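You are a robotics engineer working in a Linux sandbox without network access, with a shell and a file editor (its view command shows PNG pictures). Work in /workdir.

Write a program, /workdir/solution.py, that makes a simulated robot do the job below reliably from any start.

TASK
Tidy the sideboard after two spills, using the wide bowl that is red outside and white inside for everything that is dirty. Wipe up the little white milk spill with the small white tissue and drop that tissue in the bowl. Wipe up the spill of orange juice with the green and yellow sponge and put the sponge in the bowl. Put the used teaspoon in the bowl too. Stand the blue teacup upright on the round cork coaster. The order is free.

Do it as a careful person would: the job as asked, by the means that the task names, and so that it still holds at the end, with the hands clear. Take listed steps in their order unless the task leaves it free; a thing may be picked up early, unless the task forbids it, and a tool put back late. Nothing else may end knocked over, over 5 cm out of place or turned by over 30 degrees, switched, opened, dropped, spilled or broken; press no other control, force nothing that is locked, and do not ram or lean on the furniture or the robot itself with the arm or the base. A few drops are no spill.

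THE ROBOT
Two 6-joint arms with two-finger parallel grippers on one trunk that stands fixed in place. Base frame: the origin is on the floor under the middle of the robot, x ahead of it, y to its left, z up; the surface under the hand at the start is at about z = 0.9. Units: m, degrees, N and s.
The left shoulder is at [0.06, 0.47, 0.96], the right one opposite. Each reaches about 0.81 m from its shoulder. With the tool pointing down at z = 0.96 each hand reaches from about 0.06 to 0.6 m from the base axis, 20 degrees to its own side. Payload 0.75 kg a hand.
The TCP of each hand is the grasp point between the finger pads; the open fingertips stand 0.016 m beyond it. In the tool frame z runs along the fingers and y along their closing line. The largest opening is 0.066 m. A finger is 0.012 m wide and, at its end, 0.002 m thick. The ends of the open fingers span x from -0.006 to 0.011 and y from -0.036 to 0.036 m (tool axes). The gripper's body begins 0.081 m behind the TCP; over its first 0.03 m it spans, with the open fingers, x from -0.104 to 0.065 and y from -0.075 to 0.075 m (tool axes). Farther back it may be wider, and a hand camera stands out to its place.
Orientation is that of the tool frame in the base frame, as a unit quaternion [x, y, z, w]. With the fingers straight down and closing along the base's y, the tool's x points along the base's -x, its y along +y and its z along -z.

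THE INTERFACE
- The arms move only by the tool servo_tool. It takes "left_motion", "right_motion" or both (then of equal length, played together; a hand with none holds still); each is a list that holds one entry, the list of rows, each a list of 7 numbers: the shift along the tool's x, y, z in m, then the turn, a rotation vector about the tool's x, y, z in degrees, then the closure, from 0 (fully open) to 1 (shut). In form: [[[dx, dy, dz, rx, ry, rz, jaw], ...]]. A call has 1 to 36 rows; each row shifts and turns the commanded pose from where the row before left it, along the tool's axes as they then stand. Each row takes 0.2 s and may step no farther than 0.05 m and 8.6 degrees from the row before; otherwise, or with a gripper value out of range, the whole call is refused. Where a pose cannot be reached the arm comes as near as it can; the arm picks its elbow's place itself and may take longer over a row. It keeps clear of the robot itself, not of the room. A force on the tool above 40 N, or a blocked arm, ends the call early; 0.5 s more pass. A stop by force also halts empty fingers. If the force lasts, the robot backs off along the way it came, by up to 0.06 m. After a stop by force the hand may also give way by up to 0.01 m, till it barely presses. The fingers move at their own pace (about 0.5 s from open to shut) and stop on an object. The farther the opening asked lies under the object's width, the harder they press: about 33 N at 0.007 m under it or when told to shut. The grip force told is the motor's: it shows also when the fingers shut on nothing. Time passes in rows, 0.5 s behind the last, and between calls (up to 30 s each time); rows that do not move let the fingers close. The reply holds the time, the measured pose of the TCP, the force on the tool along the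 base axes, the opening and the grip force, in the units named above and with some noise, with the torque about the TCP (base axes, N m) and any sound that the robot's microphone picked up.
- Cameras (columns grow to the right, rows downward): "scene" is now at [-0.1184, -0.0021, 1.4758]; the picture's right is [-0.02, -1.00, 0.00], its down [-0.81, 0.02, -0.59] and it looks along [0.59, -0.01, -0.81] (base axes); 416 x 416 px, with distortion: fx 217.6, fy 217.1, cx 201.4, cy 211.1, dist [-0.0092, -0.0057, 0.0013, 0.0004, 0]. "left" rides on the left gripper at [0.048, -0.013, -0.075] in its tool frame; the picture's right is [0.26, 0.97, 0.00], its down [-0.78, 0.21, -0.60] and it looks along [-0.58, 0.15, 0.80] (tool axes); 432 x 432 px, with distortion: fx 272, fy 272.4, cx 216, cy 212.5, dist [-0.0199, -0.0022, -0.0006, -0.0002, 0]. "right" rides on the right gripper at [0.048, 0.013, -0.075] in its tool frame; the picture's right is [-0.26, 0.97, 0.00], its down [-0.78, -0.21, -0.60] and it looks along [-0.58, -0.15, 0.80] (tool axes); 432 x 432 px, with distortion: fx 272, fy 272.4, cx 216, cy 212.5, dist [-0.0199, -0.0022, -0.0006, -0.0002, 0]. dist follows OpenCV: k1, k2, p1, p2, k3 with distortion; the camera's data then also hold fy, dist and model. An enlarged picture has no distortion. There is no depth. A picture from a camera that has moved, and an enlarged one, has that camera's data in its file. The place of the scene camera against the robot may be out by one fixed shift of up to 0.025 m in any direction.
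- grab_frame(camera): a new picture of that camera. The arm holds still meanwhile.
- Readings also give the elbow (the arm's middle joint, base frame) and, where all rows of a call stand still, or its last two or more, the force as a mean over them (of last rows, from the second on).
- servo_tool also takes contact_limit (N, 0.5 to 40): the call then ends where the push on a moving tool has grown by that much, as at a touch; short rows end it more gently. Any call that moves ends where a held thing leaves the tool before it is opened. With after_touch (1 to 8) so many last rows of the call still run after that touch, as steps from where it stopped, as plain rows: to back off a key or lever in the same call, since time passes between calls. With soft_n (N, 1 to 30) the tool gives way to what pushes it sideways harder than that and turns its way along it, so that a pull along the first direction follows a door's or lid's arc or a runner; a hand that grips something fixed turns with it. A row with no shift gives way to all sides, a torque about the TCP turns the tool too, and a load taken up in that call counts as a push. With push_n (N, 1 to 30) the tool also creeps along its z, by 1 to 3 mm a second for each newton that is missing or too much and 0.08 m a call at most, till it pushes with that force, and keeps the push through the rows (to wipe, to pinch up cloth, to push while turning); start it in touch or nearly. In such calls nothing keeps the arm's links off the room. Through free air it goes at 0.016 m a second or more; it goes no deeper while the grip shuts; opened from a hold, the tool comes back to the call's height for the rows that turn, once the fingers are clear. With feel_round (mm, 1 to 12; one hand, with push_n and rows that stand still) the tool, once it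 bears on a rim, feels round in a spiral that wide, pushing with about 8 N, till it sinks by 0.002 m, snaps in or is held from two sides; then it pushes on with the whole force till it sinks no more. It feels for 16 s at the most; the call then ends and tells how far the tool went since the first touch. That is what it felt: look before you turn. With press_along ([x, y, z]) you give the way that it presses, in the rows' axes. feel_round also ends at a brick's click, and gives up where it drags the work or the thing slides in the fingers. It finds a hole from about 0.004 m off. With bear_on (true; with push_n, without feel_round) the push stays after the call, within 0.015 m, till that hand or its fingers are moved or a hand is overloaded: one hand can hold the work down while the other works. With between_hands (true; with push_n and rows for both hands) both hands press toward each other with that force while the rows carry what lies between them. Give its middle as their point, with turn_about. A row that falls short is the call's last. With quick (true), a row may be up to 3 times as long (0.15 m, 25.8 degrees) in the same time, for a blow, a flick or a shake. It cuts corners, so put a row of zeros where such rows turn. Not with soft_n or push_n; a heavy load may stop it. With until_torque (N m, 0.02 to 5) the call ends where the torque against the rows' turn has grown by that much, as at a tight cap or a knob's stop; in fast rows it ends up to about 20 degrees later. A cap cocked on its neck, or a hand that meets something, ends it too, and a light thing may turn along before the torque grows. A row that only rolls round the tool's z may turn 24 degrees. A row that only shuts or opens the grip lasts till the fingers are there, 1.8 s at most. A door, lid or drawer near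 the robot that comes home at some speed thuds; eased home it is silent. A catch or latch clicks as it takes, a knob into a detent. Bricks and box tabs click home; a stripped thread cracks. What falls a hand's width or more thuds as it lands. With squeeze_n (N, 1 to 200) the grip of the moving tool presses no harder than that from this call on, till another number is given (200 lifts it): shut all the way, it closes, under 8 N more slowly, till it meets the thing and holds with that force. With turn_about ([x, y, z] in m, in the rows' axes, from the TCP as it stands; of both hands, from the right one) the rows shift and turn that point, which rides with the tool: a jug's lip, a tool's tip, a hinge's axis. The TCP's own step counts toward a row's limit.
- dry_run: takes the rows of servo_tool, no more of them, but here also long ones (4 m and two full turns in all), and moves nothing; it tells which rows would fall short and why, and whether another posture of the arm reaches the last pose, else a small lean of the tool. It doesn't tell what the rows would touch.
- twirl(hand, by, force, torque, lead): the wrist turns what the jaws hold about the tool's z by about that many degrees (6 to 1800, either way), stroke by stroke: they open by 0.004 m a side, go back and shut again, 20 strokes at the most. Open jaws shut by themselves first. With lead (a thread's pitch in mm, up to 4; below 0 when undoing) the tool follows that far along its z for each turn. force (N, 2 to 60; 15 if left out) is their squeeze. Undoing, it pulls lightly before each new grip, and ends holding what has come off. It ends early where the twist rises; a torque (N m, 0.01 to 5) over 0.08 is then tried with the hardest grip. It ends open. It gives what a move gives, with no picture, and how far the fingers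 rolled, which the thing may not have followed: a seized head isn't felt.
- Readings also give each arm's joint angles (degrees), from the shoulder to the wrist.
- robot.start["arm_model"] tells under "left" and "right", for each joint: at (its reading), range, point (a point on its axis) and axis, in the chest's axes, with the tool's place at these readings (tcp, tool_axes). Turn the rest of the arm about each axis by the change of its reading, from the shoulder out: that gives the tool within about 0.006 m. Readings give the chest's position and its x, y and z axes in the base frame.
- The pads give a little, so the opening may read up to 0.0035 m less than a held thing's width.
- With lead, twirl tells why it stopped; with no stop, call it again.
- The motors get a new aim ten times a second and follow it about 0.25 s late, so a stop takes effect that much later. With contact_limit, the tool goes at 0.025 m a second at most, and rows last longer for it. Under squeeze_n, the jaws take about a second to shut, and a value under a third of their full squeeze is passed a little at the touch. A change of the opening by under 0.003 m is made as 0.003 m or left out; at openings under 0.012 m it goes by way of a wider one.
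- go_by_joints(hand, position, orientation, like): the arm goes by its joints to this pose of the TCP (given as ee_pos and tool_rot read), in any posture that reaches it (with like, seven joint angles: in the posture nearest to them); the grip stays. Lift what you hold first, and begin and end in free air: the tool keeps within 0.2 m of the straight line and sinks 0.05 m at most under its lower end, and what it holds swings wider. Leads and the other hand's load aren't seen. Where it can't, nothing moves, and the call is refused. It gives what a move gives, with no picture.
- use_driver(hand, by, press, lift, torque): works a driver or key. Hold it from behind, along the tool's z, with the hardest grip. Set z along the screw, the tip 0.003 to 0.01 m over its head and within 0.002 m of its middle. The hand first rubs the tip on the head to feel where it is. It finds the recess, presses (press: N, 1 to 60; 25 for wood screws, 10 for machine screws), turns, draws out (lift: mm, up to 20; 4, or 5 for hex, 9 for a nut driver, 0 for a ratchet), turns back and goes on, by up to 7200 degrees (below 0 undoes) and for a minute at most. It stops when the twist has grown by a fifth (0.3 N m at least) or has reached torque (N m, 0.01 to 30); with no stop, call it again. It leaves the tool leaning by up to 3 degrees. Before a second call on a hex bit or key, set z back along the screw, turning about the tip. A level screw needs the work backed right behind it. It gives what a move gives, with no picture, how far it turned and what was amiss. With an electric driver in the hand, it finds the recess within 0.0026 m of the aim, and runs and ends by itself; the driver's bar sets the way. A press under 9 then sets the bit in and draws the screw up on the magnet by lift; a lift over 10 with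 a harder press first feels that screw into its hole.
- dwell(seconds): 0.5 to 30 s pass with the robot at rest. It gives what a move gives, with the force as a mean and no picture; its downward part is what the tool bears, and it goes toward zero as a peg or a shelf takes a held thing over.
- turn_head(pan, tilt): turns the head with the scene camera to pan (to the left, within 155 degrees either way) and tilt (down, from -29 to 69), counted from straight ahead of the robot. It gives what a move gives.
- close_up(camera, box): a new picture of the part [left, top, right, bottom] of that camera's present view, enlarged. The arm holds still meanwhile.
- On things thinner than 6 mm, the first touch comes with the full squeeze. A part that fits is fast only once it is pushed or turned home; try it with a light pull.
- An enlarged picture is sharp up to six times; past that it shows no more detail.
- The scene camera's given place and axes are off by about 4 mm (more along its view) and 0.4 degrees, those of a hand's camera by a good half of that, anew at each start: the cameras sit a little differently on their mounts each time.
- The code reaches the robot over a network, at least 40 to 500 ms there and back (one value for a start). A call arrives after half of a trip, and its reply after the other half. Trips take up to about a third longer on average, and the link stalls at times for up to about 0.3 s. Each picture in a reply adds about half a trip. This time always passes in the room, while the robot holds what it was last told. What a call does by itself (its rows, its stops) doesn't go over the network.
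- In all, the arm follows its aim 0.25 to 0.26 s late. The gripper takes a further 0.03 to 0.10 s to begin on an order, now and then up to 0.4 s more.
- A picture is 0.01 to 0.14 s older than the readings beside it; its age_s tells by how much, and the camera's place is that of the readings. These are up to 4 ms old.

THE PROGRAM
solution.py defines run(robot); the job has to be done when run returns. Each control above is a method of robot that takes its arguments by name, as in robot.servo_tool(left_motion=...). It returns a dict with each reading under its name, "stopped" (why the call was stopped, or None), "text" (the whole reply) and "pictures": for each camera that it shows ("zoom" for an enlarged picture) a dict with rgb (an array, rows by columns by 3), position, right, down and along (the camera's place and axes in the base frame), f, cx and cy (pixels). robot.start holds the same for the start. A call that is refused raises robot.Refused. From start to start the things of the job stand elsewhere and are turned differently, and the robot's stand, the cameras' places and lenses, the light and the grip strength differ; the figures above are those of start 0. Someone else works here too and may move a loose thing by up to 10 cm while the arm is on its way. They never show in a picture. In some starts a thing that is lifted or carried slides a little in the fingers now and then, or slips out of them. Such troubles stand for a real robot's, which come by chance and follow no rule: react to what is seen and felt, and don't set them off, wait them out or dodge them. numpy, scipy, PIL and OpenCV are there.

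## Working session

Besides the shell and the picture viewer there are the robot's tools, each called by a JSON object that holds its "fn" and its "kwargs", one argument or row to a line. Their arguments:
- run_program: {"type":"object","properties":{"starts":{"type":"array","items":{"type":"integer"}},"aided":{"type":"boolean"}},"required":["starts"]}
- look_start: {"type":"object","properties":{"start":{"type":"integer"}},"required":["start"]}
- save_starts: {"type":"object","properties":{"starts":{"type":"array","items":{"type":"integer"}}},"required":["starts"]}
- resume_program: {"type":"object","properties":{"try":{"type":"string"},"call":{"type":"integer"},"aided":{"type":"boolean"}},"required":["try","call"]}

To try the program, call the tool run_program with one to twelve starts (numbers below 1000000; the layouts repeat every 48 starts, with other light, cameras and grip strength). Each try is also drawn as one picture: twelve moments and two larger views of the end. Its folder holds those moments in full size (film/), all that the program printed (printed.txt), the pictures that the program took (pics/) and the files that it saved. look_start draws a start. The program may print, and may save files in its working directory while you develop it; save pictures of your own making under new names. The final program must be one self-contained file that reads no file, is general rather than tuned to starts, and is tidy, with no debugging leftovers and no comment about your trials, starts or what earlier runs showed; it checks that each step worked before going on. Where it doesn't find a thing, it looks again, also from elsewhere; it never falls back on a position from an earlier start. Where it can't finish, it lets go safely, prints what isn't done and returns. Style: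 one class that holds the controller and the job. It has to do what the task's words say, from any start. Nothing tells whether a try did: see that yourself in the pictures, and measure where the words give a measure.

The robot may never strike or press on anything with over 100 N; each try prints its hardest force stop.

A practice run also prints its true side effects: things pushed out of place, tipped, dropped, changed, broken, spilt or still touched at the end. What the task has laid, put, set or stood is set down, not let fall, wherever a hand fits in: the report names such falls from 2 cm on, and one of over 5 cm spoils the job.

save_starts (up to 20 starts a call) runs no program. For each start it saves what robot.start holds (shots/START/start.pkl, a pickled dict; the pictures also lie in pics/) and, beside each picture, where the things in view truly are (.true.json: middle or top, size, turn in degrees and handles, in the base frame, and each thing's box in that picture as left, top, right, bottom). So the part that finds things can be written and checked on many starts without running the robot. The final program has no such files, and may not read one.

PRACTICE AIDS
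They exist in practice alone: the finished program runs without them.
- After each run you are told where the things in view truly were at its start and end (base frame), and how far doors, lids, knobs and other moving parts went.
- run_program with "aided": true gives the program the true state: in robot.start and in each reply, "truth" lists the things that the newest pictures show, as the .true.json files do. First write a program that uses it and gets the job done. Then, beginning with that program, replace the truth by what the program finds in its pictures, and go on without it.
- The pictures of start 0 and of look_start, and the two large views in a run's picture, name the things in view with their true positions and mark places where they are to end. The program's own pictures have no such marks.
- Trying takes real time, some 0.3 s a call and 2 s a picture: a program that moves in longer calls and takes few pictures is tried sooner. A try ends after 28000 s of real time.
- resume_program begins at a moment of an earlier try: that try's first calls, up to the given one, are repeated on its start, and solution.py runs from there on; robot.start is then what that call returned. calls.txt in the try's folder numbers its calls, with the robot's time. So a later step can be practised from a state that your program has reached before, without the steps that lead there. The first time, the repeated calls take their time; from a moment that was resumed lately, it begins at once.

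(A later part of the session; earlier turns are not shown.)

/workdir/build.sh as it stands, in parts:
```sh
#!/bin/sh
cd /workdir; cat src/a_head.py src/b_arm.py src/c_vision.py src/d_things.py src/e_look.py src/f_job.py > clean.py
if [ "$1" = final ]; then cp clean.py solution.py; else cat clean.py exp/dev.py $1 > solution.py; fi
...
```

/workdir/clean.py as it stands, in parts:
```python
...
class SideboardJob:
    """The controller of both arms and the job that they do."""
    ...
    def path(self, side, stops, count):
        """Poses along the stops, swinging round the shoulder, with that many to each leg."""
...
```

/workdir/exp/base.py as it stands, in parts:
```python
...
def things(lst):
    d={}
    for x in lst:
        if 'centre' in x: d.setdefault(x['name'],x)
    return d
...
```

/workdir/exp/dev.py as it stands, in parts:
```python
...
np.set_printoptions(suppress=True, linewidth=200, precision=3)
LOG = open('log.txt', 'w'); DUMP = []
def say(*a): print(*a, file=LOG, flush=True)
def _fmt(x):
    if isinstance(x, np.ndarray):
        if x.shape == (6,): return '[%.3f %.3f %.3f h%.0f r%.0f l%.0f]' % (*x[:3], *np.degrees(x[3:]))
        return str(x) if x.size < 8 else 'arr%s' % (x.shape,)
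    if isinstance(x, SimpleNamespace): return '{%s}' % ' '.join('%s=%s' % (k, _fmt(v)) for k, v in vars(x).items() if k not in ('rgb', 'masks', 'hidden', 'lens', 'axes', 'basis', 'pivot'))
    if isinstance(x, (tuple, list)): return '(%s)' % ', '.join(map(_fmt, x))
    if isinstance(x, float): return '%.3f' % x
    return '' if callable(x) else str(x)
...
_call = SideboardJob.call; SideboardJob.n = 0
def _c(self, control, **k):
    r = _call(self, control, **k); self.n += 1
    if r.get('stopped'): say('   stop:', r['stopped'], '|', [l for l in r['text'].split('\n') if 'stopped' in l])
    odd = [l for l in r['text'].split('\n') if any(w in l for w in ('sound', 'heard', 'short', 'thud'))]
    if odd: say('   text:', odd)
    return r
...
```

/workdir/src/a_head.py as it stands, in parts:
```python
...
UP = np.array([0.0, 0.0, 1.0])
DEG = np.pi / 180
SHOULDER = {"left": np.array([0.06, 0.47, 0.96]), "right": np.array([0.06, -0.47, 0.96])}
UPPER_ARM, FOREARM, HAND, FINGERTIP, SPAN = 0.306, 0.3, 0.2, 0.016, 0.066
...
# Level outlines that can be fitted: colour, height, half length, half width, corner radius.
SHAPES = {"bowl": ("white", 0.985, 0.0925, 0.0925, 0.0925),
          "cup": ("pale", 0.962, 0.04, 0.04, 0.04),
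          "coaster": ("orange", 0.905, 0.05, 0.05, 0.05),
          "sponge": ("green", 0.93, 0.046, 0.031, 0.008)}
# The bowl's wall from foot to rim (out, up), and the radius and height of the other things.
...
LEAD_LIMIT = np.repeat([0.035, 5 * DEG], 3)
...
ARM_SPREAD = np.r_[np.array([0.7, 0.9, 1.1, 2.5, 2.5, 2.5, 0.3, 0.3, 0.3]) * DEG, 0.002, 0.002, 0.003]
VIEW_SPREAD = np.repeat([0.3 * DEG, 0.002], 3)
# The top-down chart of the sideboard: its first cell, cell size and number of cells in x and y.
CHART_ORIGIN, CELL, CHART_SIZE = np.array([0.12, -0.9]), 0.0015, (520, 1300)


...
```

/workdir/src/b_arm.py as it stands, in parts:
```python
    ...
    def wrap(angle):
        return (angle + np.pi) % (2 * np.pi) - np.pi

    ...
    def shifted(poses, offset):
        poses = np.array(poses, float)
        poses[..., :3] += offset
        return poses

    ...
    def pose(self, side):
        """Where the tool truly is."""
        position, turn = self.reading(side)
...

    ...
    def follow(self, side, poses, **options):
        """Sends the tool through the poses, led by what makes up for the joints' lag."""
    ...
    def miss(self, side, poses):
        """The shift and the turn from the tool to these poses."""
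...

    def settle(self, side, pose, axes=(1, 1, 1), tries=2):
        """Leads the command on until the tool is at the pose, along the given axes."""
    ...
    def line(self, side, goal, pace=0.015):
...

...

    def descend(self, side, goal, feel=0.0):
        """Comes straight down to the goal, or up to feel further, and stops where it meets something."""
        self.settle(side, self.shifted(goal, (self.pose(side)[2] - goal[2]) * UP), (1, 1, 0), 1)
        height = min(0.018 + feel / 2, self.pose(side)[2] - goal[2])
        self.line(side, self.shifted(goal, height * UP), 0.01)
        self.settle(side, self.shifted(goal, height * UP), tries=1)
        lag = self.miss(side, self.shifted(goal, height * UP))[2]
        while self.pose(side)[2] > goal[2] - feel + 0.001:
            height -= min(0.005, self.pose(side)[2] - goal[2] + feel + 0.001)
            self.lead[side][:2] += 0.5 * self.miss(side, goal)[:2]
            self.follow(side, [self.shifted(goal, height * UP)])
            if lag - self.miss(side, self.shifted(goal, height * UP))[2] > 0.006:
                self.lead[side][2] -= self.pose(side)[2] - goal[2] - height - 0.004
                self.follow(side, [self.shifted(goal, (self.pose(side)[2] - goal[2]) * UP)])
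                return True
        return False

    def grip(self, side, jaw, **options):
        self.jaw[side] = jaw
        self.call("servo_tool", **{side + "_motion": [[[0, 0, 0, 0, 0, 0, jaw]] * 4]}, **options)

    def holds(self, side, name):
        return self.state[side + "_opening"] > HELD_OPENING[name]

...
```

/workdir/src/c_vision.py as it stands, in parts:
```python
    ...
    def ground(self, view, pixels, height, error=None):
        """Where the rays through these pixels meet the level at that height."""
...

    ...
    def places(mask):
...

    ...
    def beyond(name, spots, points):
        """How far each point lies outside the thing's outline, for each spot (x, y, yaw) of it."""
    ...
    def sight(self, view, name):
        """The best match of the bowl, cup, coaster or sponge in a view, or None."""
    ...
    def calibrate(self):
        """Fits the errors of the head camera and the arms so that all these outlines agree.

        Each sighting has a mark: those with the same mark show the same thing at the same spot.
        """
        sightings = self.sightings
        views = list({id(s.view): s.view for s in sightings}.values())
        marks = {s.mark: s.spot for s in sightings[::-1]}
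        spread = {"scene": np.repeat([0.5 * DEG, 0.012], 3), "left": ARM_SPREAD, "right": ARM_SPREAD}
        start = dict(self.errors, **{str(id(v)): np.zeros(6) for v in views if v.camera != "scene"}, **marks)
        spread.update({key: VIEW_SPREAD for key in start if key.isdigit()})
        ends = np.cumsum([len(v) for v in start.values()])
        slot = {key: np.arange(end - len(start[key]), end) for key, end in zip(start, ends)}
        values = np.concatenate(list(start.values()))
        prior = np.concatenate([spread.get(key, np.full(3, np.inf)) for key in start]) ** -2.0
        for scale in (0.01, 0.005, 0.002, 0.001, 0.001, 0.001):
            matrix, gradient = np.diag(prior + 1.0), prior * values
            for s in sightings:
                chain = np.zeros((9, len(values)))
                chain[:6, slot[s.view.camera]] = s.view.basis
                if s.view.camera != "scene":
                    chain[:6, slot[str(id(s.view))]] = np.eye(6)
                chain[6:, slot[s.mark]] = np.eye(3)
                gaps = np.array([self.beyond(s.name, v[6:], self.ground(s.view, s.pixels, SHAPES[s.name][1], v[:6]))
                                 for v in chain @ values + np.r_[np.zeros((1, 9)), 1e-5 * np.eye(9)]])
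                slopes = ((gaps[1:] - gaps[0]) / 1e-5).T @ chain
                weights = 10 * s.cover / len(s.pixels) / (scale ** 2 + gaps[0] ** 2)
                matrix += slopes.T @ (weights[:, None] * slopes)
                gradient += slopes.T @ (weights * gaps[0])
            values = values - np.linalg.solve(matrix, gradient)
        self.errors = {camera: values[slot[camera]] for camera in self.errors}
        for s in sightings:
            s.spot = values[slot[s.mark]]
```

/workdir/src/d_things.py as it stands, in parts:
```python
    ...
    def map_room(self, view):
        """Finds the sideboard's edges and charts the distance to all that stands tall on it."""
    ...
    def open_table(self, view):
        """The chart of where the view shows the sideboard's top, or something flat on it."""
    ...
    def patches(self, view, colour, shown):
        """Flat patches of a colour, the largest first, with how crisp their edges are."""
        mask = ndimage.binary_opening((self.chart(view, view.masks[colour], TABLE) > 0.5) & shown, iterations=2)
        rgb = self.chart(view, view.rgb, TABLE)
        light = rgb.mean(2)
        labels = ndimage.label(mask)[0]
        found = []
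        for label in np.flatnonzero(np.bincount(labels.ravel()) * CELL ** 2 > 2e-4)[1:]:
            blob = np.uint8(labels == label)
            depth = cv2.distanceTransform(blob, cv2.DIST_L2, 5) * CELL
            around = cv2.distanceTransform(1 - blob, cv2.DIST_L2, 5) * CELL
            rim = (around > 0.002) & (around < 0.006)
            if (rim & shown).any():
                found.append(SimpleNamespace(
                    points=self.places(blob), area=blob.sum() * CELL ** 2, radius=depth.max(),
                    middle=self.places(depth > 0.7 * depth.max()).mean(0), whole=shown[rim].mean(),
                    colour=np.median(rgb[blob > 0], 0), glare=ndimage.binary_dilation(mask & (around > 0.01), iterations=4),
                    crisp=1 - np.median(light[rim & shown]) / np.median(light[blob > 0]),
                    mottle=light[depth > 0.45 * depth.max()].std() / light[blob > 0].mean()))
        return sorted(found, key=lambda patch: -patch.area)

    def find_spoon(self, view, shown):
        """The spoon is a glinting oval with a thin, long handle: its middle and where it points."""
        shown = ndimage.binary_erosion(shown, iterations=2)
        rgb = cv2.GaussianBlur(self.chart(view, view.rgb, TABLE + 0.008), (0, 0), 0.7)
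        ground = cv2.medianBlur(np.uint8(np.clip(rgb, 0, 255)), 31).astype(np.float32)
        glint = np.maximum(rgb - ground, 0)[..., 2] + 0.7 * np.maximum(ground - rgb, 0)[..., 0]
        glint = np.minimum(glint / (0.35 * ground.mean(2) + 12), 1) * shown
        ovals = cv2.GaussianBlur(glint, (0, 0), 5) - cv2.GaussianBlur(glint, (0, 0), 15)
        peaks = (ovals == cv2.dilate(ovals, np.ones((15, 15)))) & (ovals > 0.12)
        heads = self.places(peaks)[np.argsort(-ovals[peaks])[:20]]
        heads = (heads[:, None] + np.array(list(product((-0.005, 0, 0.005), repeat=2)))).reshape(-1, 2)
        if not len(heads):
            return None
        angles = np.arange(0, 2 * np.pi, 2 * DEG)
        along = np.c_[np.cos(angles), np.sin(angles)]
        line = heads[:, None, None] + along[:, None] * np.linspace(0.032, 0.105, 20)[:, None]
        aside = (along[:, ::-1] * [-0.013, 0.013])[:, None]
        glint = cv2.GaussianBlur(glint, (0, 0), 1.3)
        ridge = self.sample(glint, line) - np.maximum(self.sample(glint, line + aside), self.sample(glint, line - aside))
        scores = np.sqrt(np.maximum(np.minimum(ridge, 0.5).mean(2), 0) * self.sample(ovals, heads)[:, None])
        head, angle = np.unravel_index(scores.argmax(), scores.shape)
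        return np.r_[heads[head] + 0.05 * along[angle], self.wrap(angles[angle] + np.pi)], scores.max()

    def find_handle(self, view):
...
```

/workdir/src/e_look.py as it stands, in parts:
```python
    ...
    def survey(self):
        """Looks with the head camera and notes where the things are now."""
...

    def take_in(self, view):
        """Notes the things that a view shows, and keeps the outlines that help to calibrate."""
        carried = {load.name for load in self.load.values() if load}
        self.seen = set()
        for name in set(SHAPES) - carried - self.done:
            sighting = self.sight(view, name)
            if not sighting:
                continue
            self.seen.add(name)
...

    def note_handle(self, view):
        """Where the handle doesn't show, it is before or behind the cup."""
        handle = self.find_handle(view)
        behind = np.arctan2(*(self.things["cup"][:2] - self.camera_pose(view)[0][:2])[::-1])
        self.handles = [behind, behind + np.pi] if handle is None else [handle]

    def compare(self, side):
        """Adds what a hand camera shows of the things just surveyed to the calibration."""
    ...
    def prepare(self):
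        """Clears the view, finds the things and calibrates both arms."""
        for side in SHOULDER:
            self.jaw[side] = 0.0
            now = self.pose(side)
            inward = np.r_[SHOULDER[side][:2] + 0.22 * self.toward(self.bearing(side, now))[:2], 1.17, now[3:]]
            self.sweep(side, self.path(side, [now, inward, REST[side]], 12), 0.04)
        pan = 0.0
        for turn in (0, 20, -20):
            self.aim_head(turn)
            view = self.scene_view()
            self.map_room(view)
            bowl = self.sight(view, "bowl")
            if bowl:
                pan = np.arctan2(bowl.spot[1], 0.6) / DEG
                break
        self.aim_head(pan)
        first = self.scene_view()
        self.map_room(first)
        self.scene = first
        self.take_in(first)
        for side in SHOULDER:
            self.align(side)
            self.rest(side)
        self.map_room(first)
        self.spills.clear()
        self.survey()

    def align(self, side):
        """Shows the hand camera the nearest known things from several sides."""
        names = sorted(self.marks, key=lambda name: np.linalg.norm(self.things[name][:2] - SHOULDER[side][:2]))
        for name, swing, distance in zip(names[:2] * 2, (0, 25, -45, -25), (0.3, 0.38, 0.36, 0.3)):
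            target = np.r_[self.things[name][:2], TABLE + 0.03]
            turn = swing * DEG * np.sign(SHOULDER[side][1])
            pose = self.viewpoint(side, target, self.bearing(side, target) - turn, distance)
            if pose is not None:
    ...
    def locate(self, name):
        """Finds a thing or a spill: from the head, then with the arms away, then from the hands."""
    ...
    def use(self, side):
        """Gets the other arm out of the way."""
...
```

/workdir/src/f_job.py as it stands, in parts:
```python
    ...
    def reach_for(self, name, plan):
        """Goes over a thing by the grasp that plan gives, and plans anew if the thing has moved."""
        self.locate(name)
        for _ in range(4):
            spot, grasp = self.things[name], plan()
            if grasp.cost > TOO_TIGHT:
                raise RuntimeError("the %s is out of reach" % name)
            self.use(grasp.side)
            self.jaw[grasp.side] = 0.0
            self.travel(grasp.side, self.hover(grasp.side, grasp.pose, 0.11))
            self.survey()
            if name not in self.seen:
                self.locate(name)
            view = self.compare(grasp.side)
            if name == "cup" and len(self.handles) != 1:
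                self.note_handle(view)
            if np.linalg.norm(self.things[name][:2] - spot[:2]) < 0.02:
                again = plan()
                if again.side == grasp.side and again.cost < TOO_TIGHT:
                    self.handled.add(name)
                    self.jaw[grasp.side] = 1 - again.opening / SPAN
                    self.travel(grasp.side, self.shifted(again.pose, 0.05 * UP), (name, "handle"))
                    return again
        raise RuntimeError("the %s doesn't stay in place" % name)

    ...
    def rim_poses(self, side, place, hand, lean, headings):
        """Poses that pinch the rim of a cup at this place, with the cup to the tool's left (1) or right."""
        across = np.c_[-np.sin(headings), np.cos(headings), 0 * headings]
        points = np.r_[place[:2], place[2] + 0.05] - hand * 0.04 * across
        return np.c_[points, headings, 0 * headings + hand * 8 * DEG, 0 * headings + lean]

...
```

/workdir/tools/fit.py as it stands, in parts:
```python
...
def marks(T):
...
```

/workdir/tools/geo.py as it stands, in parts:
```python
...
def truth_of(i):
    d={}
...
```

```bash
cd /workdir; ls runs; cat tools/montage.py; cat > tools/off.py <<'E'
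"""offline replay helpers"""
import pickle, sys, glob, importlib.util, numpy as np, cv2
from types import SimpleNamespace
sys.path.insert(0, '/workdir/tools')
from montage import montage
np.set_printoptions(suppress=True, linewidth=200, precision=3)
spec = importlib.util.spec_from_file_location('clean', '/workdir/clean.py'); M = importlib.util.module_from_spec(spec); spec.loader.exec_module(M)
def load(run): return pickle.load(open(glob.glob('/workdir/runs/%s/views.pkl' % run)[0], 'rb'))
def job_of(d, job=None):
    if job is None: job = M.SideboardJob(SimpleNamespace(start=d['state']))
    job.state = dict(d['state']); job.errors = dict(d['errors']); job.things = dict(d['things']); job.balance = dict(d['balance']); job.done = set(d['done'])
    return job
def view_of(job, d):
    p = dict(d['pic']); p['rgb'] = cv2.imdecode(p['rgb'], 1)
    return job.view_of(p, d['cam'])
def bgr(x): return np.ascontiguousarray(np.uint8(np.clip(x, 0, 255))[..., ::-1])
def truth(d): return {t['name']: t for t in d['state'].get('truth', [])} if isinstance(d['state'].get('truth'), list) else d['state'].get('truth')
E
python - <<'E'
import sys; sys.path.insert(0,'tools')
from off import *
D=load('015_start9')
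print(len(D), [(i,d['n'],d['cam']) for i,d in enumerate(D)][:30])
print(D[1]['state'].get('truth'))
E
```

```text
002_start1
004_start0
005_start0
005_start3
005_start9
006_start9
007_start9
008_start9
009_start9
010_start9
011_start0
011_start21
011_start22
011_start25
011_start29
011_start32
011_start38
011_start4
011_start5
011_start6
012_start9
013_start9
014_start9
015_start9
import sys, cv2, numpy as np
def montage(files, out, cols=3, scale=1.0, crop=None, labels=None):
    ims=[]
    for i,f in enumerate(files):
        im=cv2.imread(f) if isinstance(f,str) else f
        if crop: im=im[crop[1]:crop[3],crop[0]:crop[2]]
        im=cv2.resize(im,None,fx=scale,fy=scale,interpolation=cv2.INTER_CUBIC if scale>1 else cv2.INTER_AREA)
        lab=labels[i] if labels else (f[-28:] if isinstance(f,str) else str(i))
        cv2.putText(im,lab,(3,12),cv2.FONT_HERSHEY_SIMPLEX,0.4,(0,255,255),1)
        ims.append(im)
    h=max(i.shape[0] for i in ims); w=max(i.shape[1] for i in ims)
    rows=(len(ims)+cols-1)//cols
    M=np.zeros((rows*h,cols*w,3),np.uint8)
    for k,im in enumerate(ims):
        r,c=divmod(k,cols); M[r*h:r*h+im.shape[0],c*w:c*w+im.shape[1]]=im
    cv2.imwrite(out,M)
if __name__=='__main__':
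    montage(sys.argv[4:],sys.argv[1],int(sys.argv[2]),float(sys.argv[3]))
65 [(0, 8, 'scene'), (1, 14, 'scene'), (2, 18, 'scene'), (3, 20, 'left'), (4, 24, 'scene'), (5, 26, 'left'), (6, 30, 'scene'), (7, 32, 'left'), (8, 36, 'scene'), (9, 38, 'left'), (10, 43, 'scene'), (11, 45, 'right'), (12, 49, 'scene'), (13, 51, 'right'), (14, 55, 'scene'), (15, 57, 'right'), (16, 61, 'scene'), (17, 63, 'right'), (18, 67, 'scene'), (19, 70, 'scene'), (20, 75, 'scene'), (21, 80, 'scene'), (22, 85, 'scene'), (23, 90, 'scene'), (24, 92, 'right'), (25, 111, 'scene'), (26, 116, 'scene'), (27, 118, 'right'), (28, 134, 'scene'), (29, 159, 'scene')]
[{'name': 'small tissue', 'centre': [0.409, -0.083, 0.905], 'corners': [[0.475, -0.113, 0.906], [0.429, -0.017, 0.9], [0.348, -0.063, 0.9], [0.39, -0.151, 0.9]], 'top_z': 0.917, 'own_corners': [[0.348, -0.063, 0.9], [0.39, -0.151, 0.9], [0.475, -0.113, 0.906], [0.429, -0.017, 0.9]], 'lies_open': 0.92}, {'name': 'noodle bowl', 'centre': [0.356, 0.087, 0.942], 'size': [0.19, 0.187, 0.085], 'yaw': -177.0, 'tilt': 0, 'foot_top_z': [0.9, 0.985]}, {'name': 'teaspoon', 'centre': [0.502, 0.252, 0.907], 'size': [0.14, 0.029, 0.014], 'yaw': 167.0, 'tilt': 0, 'foot_top_z': [0.9, 0.914], 'handles': [[0.521, 0.248, 0.907]]}, {'name': 'sponge', 'centre': [0.318, 0.257, 0.916], 'corners': [[0.372, 0.262, 0.917], [0.293, 0.305, 0.929], [0.264, 0.252, 0.917], [0.343, 0.209, 0.903]], 'top_z': 0.932}, {'name': 'teacup', 'centre': [0.31, -0.232, 0.931], 'size': [0.112, 0.086, 0.062], 'yaw': -7.0, 'tilt': 0, 'foot_top_z': [0.9, 0.962], 'handles': [[0.362, -0.239, 0.94]]}, {'name': 'coaster', 'top': [0.604, 0.093, 0.906], 'size': [0.08, 0.08], 'yaw': 22.0}, {'name': 'water jug lid', 'centre': [0.552, 0.62, 1.226], 'handles': [[0.491, 0.632, 1.23]], 'moves': 'turns',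 'axis': [-0.19, -0.98, 0.0], 'pivot': [0.511, 0.628, 1.222], 'now': -0.0, 'shut_open': [0.0, 80.0]}, {'name': 'water jug', 'centre': [0.532, 0.624, 1.058], 'size': [0.188, 0.128, 0.316], 'yaw': -11.0, 'tilt': 0, 'foot_top_z': [0.9, 1.216], 'handles': [[0.455, 0.639, 1.14]]}, {'name': 'purple towel', 'centre': [0.578, -0.568, 1.111], 'corners': [[0.698, -0.933, 1.11], [0.686, -0.239, 1.101], [0.536, -0.252, 1.066], [0.48, -0.881, 0.906]], 'top_z': 1.256, 'own_corners': [[0.589, -0.306, 0.903], [0.48, -0.881, 0.906], [0.689, -0.922, 1.101], [0.701, -0.26, 1.101]], 'lies_open': 0.24}, {'name': 'spare vacuum jug', 'centre': [0.594, -0.755, 1.055], 'size': [0.188, 0.128, 0.31], 'yaw': 107.0, 'tilt': 0, 'foot_top_z': [0.9, 1.21], 'handles': [[0.617, -0.83, 1.134]]}, {'name': 'spare vacuum jug', 'centre': [0.595, -0.58, 1.067], 'size': [0.188, 0.128, 0.334], 'yaw': 107.0, 'tilt': 0, 'foot_top_z': [0.9, 1.234], 'handles': [[0.618, -0.655, 1.158]]}]
```

```bash
cd /workdir; cat tools/geo.py | head -60; python - <<'E'
import sys,json,glob; sys.path.insert(0,'tools')
import numpy as np
from geo import truth_of
for i in range(0,40,4):
    t=truth_of(i)
    print(i,[(n,t[n].get('size')) for n in t if n in('noodle bowl','teacup','teaspoon','coaster')])
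E
cat exp/t2.py | head -70
```

```text
import numpy as np, json, pickle, cv2
from scipy.spatial.transform import Rotation as Rot
from scipy.optimize import least_squares
def cam_R(p): return np.array([p['right'],p['down'],p['along']],float).T
def project(p,X,R=None,t=None):
    R=cam_R(p) if R is None else R; t=np.array(p['position']) if t is None else t
    d=(np.atleast_2d(X)-t)@R
    x,y=d[:,0]/d[:,2],d[:,1]/d[:,2]
    k1,k2,p1,p2,k3=p.get('dist',[0]*5)
    r2=x*x+y*y; s=1+k1*r2+k2*r2*r2
    xd=x*s+2*p1*x*y+p2*(r2+2*x*x); yd=y*s+p1*(r2+2*y*y)+2*p2*x*y
    return np.c_[p['cx']+p['f']*xd,p['cy']+p.get('fy',p['f'])*yd]
def circle(c,r,z,n=90):
    a=np.linspace(0,2*np.pi,n,endpoint=False)
    return np.c_[c[0]+r*np.cos(a),c[1]+r*np.sin(a),np.full(n,z)]
def load(f):
    p=json.load(open(f+'.json')); p['rgb']=cv2.imread(f+'.png')[:,:,::-1].copy()
    for k in('position','right','down','along'): p[k]=np.array(p[k])
    return p
def things(lst):
    d={}
    for x in lst:
        if 'centre' in x: d.setdefault(x['name'],x)
    return d
def truth_of(i):
    d={}
    for c in ['scene','left','right']:
        for k,v in things(json.load(open(f'/workdir/shots/{i}/pics/000_{c}.true.json'))['things']).items(): d.setdefault(k,v)
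    return d
def draw_truth(p,d,scale=2,R=None,t=None):
    im=cv2.resize(p['rgb'][:,:,::-1],None,fx=scale,fy=scale,interpolation=cv2.INTER_CUBIC).copy()
    def poly(X):
        uv=(project(p,X,R,t)+0.5)*scale-0.5
        cv2.polylines(im,[np.round(uv*16).astype(np.int32)],True,(0,255,255),1,cv2.LINE_AA,4)
    if 'noodle bowl' in d: poly(circle(d['noodle bowl']['centre'],0.0945,0.985))
    if 'coaster' in d: poly(circle(d['coaster']['centre'],0.05,0.906))
    if 'sponge' in d:
        c=np.array(d['sponge']['corners']); c[:,2]=0.932; poly(c)
    if 'teacup' in d:
        y=np.radians(d['teacup']['yaw']); c=np.array(d['teacup']['centre'][:2])-0.013*np.array([np.cos(y),np.sin(y)])
        poly(circle(c,0.043,0.962))
    if 'small tissue' in d: poly(np.array(d['small tissue']['own_corners']))
    if 'teaspoon' in d:
        y=np.radians(d['teaspoon']['yaw']); c=np.array(d['teaspoon']['centre']); e=0.07*np.array([np.cos(y),np.sin(y),0]); poly(np.array([c-e,c+e]))
    return im
0 [('noodle bowl', [0.19, 0.187, 0.085]), ('teaspoon', [0.14, 0.029, 0.014]), ('teacup', [0.112, 0.086, 0.062]), ('coaster', [0.1, 0.1, 0.006])]
4 [('noodle bowl', [0.19, 0.187, 0.085]), ('teaspoon', [0.14, 0.029, 0.014]), ('teacup', [0.112, 0.086, 0.062]), ('coaster', [0.1, 0.1, 0.006])]
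8 [('noodle bowl', [0.19, 0.187, 0.085]), ('teaspoon', [0.14, 0.029, 0.014]), ('teacup', [0.112, 0.086, 0.062]), ('coaster', [0.1, 0.1, 0.006])]
12 [('noodle bowl', [0.19, 0.187, 0.085]), ('teaspoon', [0.14, 0.029, 0.014]), ('teacup', [0.112, 0.086, 0.062]), ('coaster', [0.1, 0.1, 0.006])]
16 [('noodle bowl', [0.19, 0.187, 0.085]), ('teaspoon', [0.14, 0.029, 0.014]), ('teacup', [0.112, 0.086, 0.062]), ('coaster', [0.1, 0.1, 0.006])]
20 [('noodle bowl', [0.19, 0.187, 0.085]), ('teaspoon', [0.14, 0.029, 0.014]), ('teacup', [0.112, 0.086, 0.062]), ('coaster', [0.1, 0.1, 0.006])]
24 [('noodle bowl', [0.19, 0.187, 0.085]), ('teaspoon', [0.14, 0.029, 0.014]), ('teacup', [0.112, 0.086, 0.062]), ('coaster', [0.1, 0.1, 0.006])]
28 [('noodle bowl', [0.19, 0.187, 0.085]), ('teaspoon', [0.14, 0.029, 0.014]), ('teacup', [0.112, 0.086, 0.062]), ('coaster', [0.1, 0.1, 0.006])]
32 [('noodle bowl', [0.19, 0.187, 0.085]), ('teaspoon', [0.14, 0.029, 0.014]), ('teacup', [0.112, 0.086, 0.062]), ('coaster', [0.1, 0.1, 0.006])]
36 [('noodle bowl', [0.19, 0.187, 0.085]), ('teaspoon', [0.14, 0.029, 0.014]), ('teacup', [0.112, 0.086, 0.062]), ('coaster', [0.1, 0.1, 0.006])]
import sys; sys.path.insert(0,'/workdir/exp')
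import t1; from t1 import *
D=pickle.load(open('exp/sight.pkl','rb'))
def trial(qs,cs,vs):
    t1.ARM_SPREAD=np.r_[np.array(qs)*DEG,np.repeat([cs[0]*DEG,cs[1]/1000],3)]; t1.VIEW_SPREAD=np.repeat([vs[0]*DEG,vs[1]/1000],3)
    res=[]; lm=[]; TH=[]
    for d,S in D.items():
        j=new(); vals,slot=j.calibrate(S); T=truth_of(int(d.split('start')[1]))
        e=np.array([vals[slot[n]][:2]-T[tn]['centre'][:2] for n,tn in(('bowl','noodle bowl'),('coaster','coaster'),('sponge','sponge'))]); lm.append(np.r_[e.mean(0),(e-e.mean(0)).std()])
        TH+=[j.errors['left'],j.errors['right']]
        for k in slot:
            if k.isdigit(): res.append(vals[slot[k]])
    res=np.array(res); print(qs,cs,'view rms rot',np.degrees(res[:,:3].std(0)).round(2).tolist(),'mm',res[:,3:].std(0)*1000,'landmark',np.sqrt((np.array(lm)**2).mean(0))*1000,'mean',np.array(lm).mean(0)*1000)
    TH=np.array(TH); print('    theta rms',np.degrees(np.sqrt((TH[:,:9]**2).mean(0))),np.sqrt((TH[:,9:]**2).mean(0))*1000,'mean',np.degrees(TH[:,:9].mean(0)),TH[:,9:].mean(0)*1000)
trial([.01]*6,(2.5,7),(1,4)); trial([1,1,1,2.5,2.5,2.5],(.01,.1),(1,4)); trial([1,1,1,2.5,2.5,2.5],(2.5,7),(1,4)); trial([2,2,2,2.5,2.5,2.5],(.3,2),(1,4))
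```

```bash
cd /workdir; cat >> tools/off.py <<'E'
TN = {'bowl': 'noodle bowl', 'cup': 'teacup', 'coaster': 'coaster', 'sponge': 'sponge', 'spoon': 'teaspoon', 'tissue': 'small tissue'}
def true_spot(T, n):
    t = T.get(TN[n])
    if t is None: return None
    c = np.array((t.get('centre') or t.get('top'))[:2]); yaw = np.radians(t.get('yaw', 0))
    if n == 'cup': c = c - 0.013 * np.array([np.cos(yaw), np.sin(yaw)])
    return np.r_[c, yaw]
E
cat > exp/t4.py <<'E'
import sys; sys.path.insert(0,'tools')
from off import *
from scipy.optimize import least_squares
D=load('015_start9'); T=truth(D[1])
job=job_of(D[18]); 
v=view_of(job,D[18]); job.map_room(v)
for n in ('bowl','cup','coaster','sponge'):
    s=job.sight(v,n); print(n,s.spot,true_spot(T,n),s.cover)
S=[job.sight(v,n) for n in ('bowl','cup','coaster','sponge')]
def res(p):
    out=[]
    for k,s in enumerate(S):
        sp=true_spot(T,s.name); sp[2]=s.spot[2]
        out.append((job.beyond(s.name,sp,job.ground(v,s.pixels,M.SHAPES[s.name][1],p[:6]))-p[6+k])/0.001/np.sqrt(len(s.pixels))*3)
    return np.r_[np.concatenate(out),p[:3]/(0.4*M.DEG),p[3:6]/0.015]
r=least_squares(res,np.zeros(10)); print(np.degrees(r.x[:3]),r.x[3:6]*1000,'radius excess',r.x[6:]*1000, r.cost)
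for i,d in enumerate(D[:18]):
    if d['cam']=='scene': continue
    j=job_of(d,job); j.errors=D[18]['errors']; w=view_of(j,d); line=''
    for n in ('bowl','cup','coaster','sponge'):
        s=j.sight(w,n)
        if s:
            g=j.beyond(n,s.spot,j.ground(w,s.pixels,M.SHAPES[n][1])); line+=' %s %s r%+.1f c%.2f'%(n,(1000*(s.spot-true_spot(T,n))[:2]).round(0),1000*np.median(g),s.cover)
    print(i,d['cam'],line)
E
python exp/t4.py
```

```text
bowl [0.346 0.085 0.89 ] [ 0.356  0.087 -3.089] 1.0
cup [ 0.291 -0.22   0.143] [ 0.297 -0.23  -0.122] 1.0
coaster [ 0.588  0.091 -0.01 ] [0.604 0.093 0.384] 1.0
sponge [0.308 0.252 2.65 ] [0.318 0.257 0.   ] 1.0
[ 0.547  0.424 -0.243] [ 15.03  -18.578   0.195] radius excess [3.449 2.678 1.425 3.895] 33.13612525740201
3 left  bowl [-10.   2.] r-0.1 c0.58 coaster [-15.   2.] r-0.1 c1.00 sponge [-8. -2.] r+1.3 c1.00
5 left  bowl [-7. -2.] r-0.2 c0.88 cup [-5.  3.] r+2.8 c0.75 sponge [-6. -5.] r+1.0 c0.79
7 left  coaster [-18.  -4.] r+1.4 c0.50 sponge [-10.  -5.] r+1.3 c1.00
9 left  bowl [-12.  -3.] r-1.0 c0.75 coaster [-19.  -3.] r-0.5 c1.00 sponge [-11.  -8.] r+1.8 c1.00
11 right  bowl [-8.  1.] r+2.0 c0.67 cup [-5.  2.] r+3.0 c1.00 coaster [-11.   0.] r+0.0 c1.00
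13 right  bowl [-6. -2.] r+0.4 c1.00 coaster [-11.  -4.] r-2.7 c0.33
15 right  cup [-7.  6.] r+3.2 c0.88
17 right  bowl [-14.  -3.] r-1.5 c0.79 coaster [-21.  -2.] r-1.5 c0.83
```

```bash
cd /workdir; head -c 1500 runs/015_start9/calls.txt
```

```text
1 3.5 s servo_tool
2 6.5 s servo_tool
3 7.9 s turn_head
4 9.7 s dwell
5 10.1 s grab_frame
6 10.6 s close_up
7 11.0 s close_up
8 11.5 s close_up
9 13.4 s turn_head
10 15.2 s dwell
11 15.5 s grab_frame
12 16.0 s close_up
13 16.4 s close_up
14 16.9 s close_up
15 22.1 s servo_tool
16 22.5 s close_up
17 22.9 s close_up
18 23.4 s close_up
19 25.4 s dwell
20 25.8 s grab_frame
21 28.9 s servo_tool
22 29.2 s close_up
23 29.8 s close_up
24 30.3 s close_up
25 32.3 s dwell
26 32.6 s grab_frame
27 37.1 s servo_tool
28 37.4 s close_up
29 37.9 s close_up
30 38.4 s close_up
31 40.5 s dwell
32 40.8 s grab_frame
33 43.7 s servo_tool
34 44.0 s close_up
35 44.5 s close_up
36 45.0 s close_up
37 47.0 s dwell
38 47.3 s grab_frame
39 52.8 s servo_tool
40 57.6 s servo_tool
41 57.9 s close_up
42 58.4 s close_up
43 58.9 s close_up
44 61.0 s dwell
45 61.3 s grab_frame
46 64.6 s servo_tool
47 64.9 s close_up
48 65.4 s close_up
49 65.8 s close_up
50 68.0 s dwell
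51 68.3 s grab_frame
52 73.3 s servo_tool
53 73.6 s close_up
54 74.1 s close_up
55 74.6 s close_up
56 76.7 s dwell
57 77.0 s grab_frame
58 80.2 s servo_tool
59 80.5 s close_up
60 81.0 s close_up
61 81.4 s close_up
62 83.5 s dwell
63 83.8 s grab_frame
64 90.5 s servo_tool
65 90.9 s close_up
66 91.4 s close_up
67 91.8 s close_up
68 92.9 s close_up
69 93.4 s close_up
70 93.8 s close_up
71 96.8 s servo_tool
72 98.6 s servo_tool
73 98.9 s close_up
74 99.4 s close_up
75 99.8 s close_up
76 102.6 s servo_tool
77 104.2 s servo_tool
78 104.5 s close_up
79 1
```

```bash
cd /workdir; python - <<'E'
import re
def sub(f,a,b):
    s=open(f).read(); assert s.count(a)==1,(f,a,s.count(a)); open(f,'w').write(s.replace(a,b))
sub('src/a_head.py','''SHAPES = {"bowl": ("white", 0.985, 0.0925, 0.0925, 0.0925),
          "cup": ("pale", 0.962, 0.04, 0.04, 0.04),
          "coaster": ("orange", 0.905, 0.05, 0.05, 0.05),
          "sponge": ("green", 0.93, 0.046, 0.031, 0.008)}''','''SHAPES = {"bowl": ("white", 0.985, 0.095, 0.095, 0.095),
          "cup": ("pale", 0.962, 0.043, 0.043, 0.043),
          "coaster": ("orange", 0.905, 0.051, 0.051, 0.051),
          "sponge": ("green", 0.93, 0.049, 0.034, 0.01)}''')
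sub('src/c_vision.py','''        spread.update({key: VIEW_SPREAD for key in start if key.isdigit()})
''','''        spread.update({key: VIEW_SPREAD for key in start if key.isdigit()})
        for key in product(self.errors, SHAPES):
            start[key], spread[key] = np.zeros(1), np.full(1, OUTLINE_SPREAD)
''')
sub('src/c_vision.py','''                chain = np.zeros((9, len(values)))''','''                chain = np.zeros((10, len(values)))''')
sub('src/c_vision.py','''                chain[6:, slot[s.mark]] = np.eye(3)
                gaps = np.array([self.beyond(s.name, v[6:], self.ground(s.view, s.pixels, SHAPES[s.name][1], v[:6]))
                                 for v in chain @ values + np.r_[np.zeros((1, 9)), 1e-5 * np.eye(9)]])''','''                chain[6:, np.r_[slot[s.mark], slot[s.view.camera, s.name]]] = np.eye(4)
                height = SHAPES[s.name][1]
                gaps = np.array([self.beyond(s.name, v[6:9], self.ground(s.view, s.pixels, height, v[:6])) - v[9]
                                 for v in chain @ values + np.r_[np.zeros((1, 10)), 1e-5 * np.eye(10)]])''')
sub('src/a_head.py','''VIEW_SPREAD = np.repeat([0.3 * DEG, 0.002], 3)
''','''VIEW_SPREAD = np.repeat([0.3 * DEG, 0.002], 3)
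# How much larger or smaller than its shape a thing may look to a camera.
OUTLINE_SPREAD = 0.0012
''')
s=open('src/b_arm.py').read()
a=s.index('    def descend'); b=s.index('    def grip')
s=s[:a]+'''    def descend(self, side, goal, feel=0.0):
        """Comes straight down to the goal, or up to feel further, and stops where it meets something.

        The tool trails its command by the joints' friction; a touch makes it trail by more.
        """
        self.settle(side, self.shifted(goal, (self.pose(side)[2] - goal[2]) * UP), (1, 1, 0), 1)
        aim = self.shifted(goal, min(0.012 + feel / 2, self.pose(side)[2] - goal[2]) * UP)
        self.line(side, aim, 0.01)
        free = max(self.pose(side)[2] - aim[2] - self.lead[side][2], 0.004)
        while self.pose(side)[2] > goal[2] - feel + 0.001:
            aim[2] -= min(0.005, self.pose(side)[2] - goal[2] + feel + 0.001)
            self.lead[side] += self.miss(side, aim) * [0.6, 0.6, 0, 0.5, 0.5, 0.5]
            self.lead[side] = np.clip(self.lead[side], -LEAD_LIMIT, LEAD_LIMIT)
            self.follow(side, [aim])
            press = self.pose(side)[2] - aim[2] - self.lead[side][2] - free
            if press > 0.007:
                self.lead[side][2] = -free - 0.003
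                self.follow(side, [self.shifted(aim, (self.pose(side)[2] - aim[2]) * UP)])
                return True
        self.lead[side][2] += aim[2] - self.pose(side)[2]
        return False

'''+s[b:]
open('src/b_arm.py','w').write(s)

s=open('src/e_look.py').read()
a=s.index('    def take_in'); b=s.index('    def note_handle')
s=s[:a]+'''    def flat_things(self, view):
        """The tissue, the spills and the spoon, as far as the view shows them on the sideboard."""
        shown = self.open_table(view)
        whites = [patch for patch in self.patches(view, "white", shown) if patch.crisp > 0.55]
        tissue = next((p for p in whites if p.radius > 0.02 and p.area > 0.002 and p.mottle > 0.02), None)
        found = {"tissue": tissue}
        for name, patches in (("milk", whites), ("juice", self.patches(view, "orange", shown))):
            found[name] = next((p for p in patches if p is not tissue and p.radius > 0.009
                                and p.mottle < 0.045 and p.whole > 0.5), None)
        found = {name: patch for name, patch in found.items() if patch}
        for patch in found.values():
            shown &= patch.distance > 0.004
        if "spoon" not in self.done:
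            found["spoon"] = self.find_spoon(view, shown)
        return {name: thing for name, thing in found.items() if thing}

    def take_in(self, view, names=("bowl", "cup", "coaster", "sponge", "tissue", "spoon", "milk", "juice")):
        """Notes which of the things a view shows, and keeps the outlines that help to calibrate."""
        wanted = set(names) - self.done - {load.name for load in self.load.values() if load}
        self.seen -= set(names)
        for name in sorted(wanted & set(SHAPES)):
            sighting = self.sight(view, name)
            if not sighting:
                continue
            self.seen.add(name)
            moved = np.linalg.norm(sighting.spot[:2] - self.things.get(name, np.full(2, np.inf))[:2])
            self.things[name] = sighting.spot
            if name == "cup" and (moved > 0.01 or len(self.handles) != 1):
                self.note_handle(view)
            if view.camera == "scene" and name not in self.handled and (moved > 0.003 or name not in self.marks):
                sighting.mark = self.marks[name] = "%s %d" % (name, len(self.sightings))
                self.sightings.append(sighting)
        if not wanted - set(SHAPES):
            return
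        for name, found in self.flat_things(view).items():
            if name not in wanted:
                continue
            if name in ("milk", "juice"):
                if name not in self.spills or found.area > self.spills[name].area:
                    self.spills[name] = found
            elif name == "spoon" or found.whole > 0.55 or name not in self.things:
                self.things[name] = np.r_[found.middle, found.yaw if name == "spoon" else 0]
                self.seen.add(name)

'''+s[b:]
open('src/e_look.py','w').write(s)
sub('src/d_things.py','''                    points=self.places(blob), area''','''                    points=self.places(blob), distance=around, area''')
sub('src/d_things.py','''        return np.r_[heads[head] + 0.05 * along[angle], self.wrap(angles[angle] + np.pi)], scores.max()
''','''        if scores.max() > 0.25:
            return SimpleNamespace(middle=heads[head] + 0.05 * along[angle], yaw=self.wrap(angles[angle] + np.pi),
                                   score=scores.max())
''')
sub('src/f_job.py','''            self.survey()
            if name not in self.seen:
                self.locate(name)
            view = self.compare(grasp.side)
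            if name == "cup" and len(self.handles) != 1:
                self.note_handle(view)
            if np.linalg''','''            self.survey()
            view = self.compare(grasp.side)
            if name not in self.seen or name in SHAPES:
                by_head = self.seen & {name}
                self.take_in(view, [name])
                self.seen |= by_head
            if name not in self.seen:
                self.locate(name)
            if np.linalg''')
sub('src/f_job.py','''                    self.jaw[grasp.side] = 1 - again.opening / SPAN
''','''                    self.use(grasp.side)
                    self.jaw[grasp.side] = 1 - again.opening / SPAN
''')
sub('src/f_job.py','points = np.r_[place[:2], place[2] + 0.05] - hand * 0.04 * across','points = np.r_[place[:2], place[2] + 0.05] - hand * 0.04 * across')
sub('exp/dev.py','''    r = _call(self, control, **k); self.n += 1
''','''    r = _call(self, control, **k); self.n += 1
    for s in SHOULDER:
        if s + '_motion' in k: print(self.n, '%.1f' % self.state['time'], s[0], 'rows', len(k[s + '_motion'][0]), _fmt(self.pose(s)), 'lead', (self.lead[s] * [1e3, 1e3, 1e3, 57, 57, 57]).round(0), 'F', np.round(self.state[s + '_wrist_force']), 'g%.4f' % self.state[s + '_opening'], file=CALLS, flush=True)
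''')
sub('exp/dev.py',"DUMP = []","DUMP = []; CALLS = open('moves.txt', 'w')")
sub('exp/dev.py',"not in ('rgb', 'masks'","not in ('distance', 'glare', 'rgb', 'masks'")
E
./build.sh; python - <<'E'
import sys; sys.path.insert(0,'/workdir/tools')
from off import *
D=load('015_start9'); T=truth(D[1])
job=job_of(D[1]); v=view_of(job,D[1]); job.map_room(v); job.things={}
job.scene=v; job.take_in(v)
print(job.things, true_spot(T,'spoon'))
for d in D[2:18]:
    job.state=d['state']; w=view_of(job,d)
    if d['cam']=='scene': job.scene=w; job.take_in(w)
    else:
        job.hand_view=lambda s:w; job.compare(d['cam'])
job.state=D[18]['state']; job.take_in(view_of(job,D[18]))
print({n:(1000*(job.things[n]-true_spot(T,n))[:2]).round(0) for n in job.things if n!='tissue'}, job.errors['scene'])
E
```

```text
1273 clean.py
{'bowl': array([ 0.347,  0.102, -0.029]), 'coaster': array([0.598, 0.108, 0.583]), 'cup': array([ 0.291, -0.216,  0.538]), 'sponge': array([0.305, 0.274, 2.658]), 'tissue': array([ 0.406, -0.074,  0.   ]), 'spoon': array([0.499, 0.262, 2.793])} [0.502 0.252 2.915]
{'bowl': array([-3., -2.]), 'coaster': array([-4., -3.]), 'cup': array([-2., -0.]), 'sponge': array([-6.,  1.]), 'spoon': array([ 8., -8.])} [ 0.005  0.01  -0.006  0.012 -0.016  0.002]
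```

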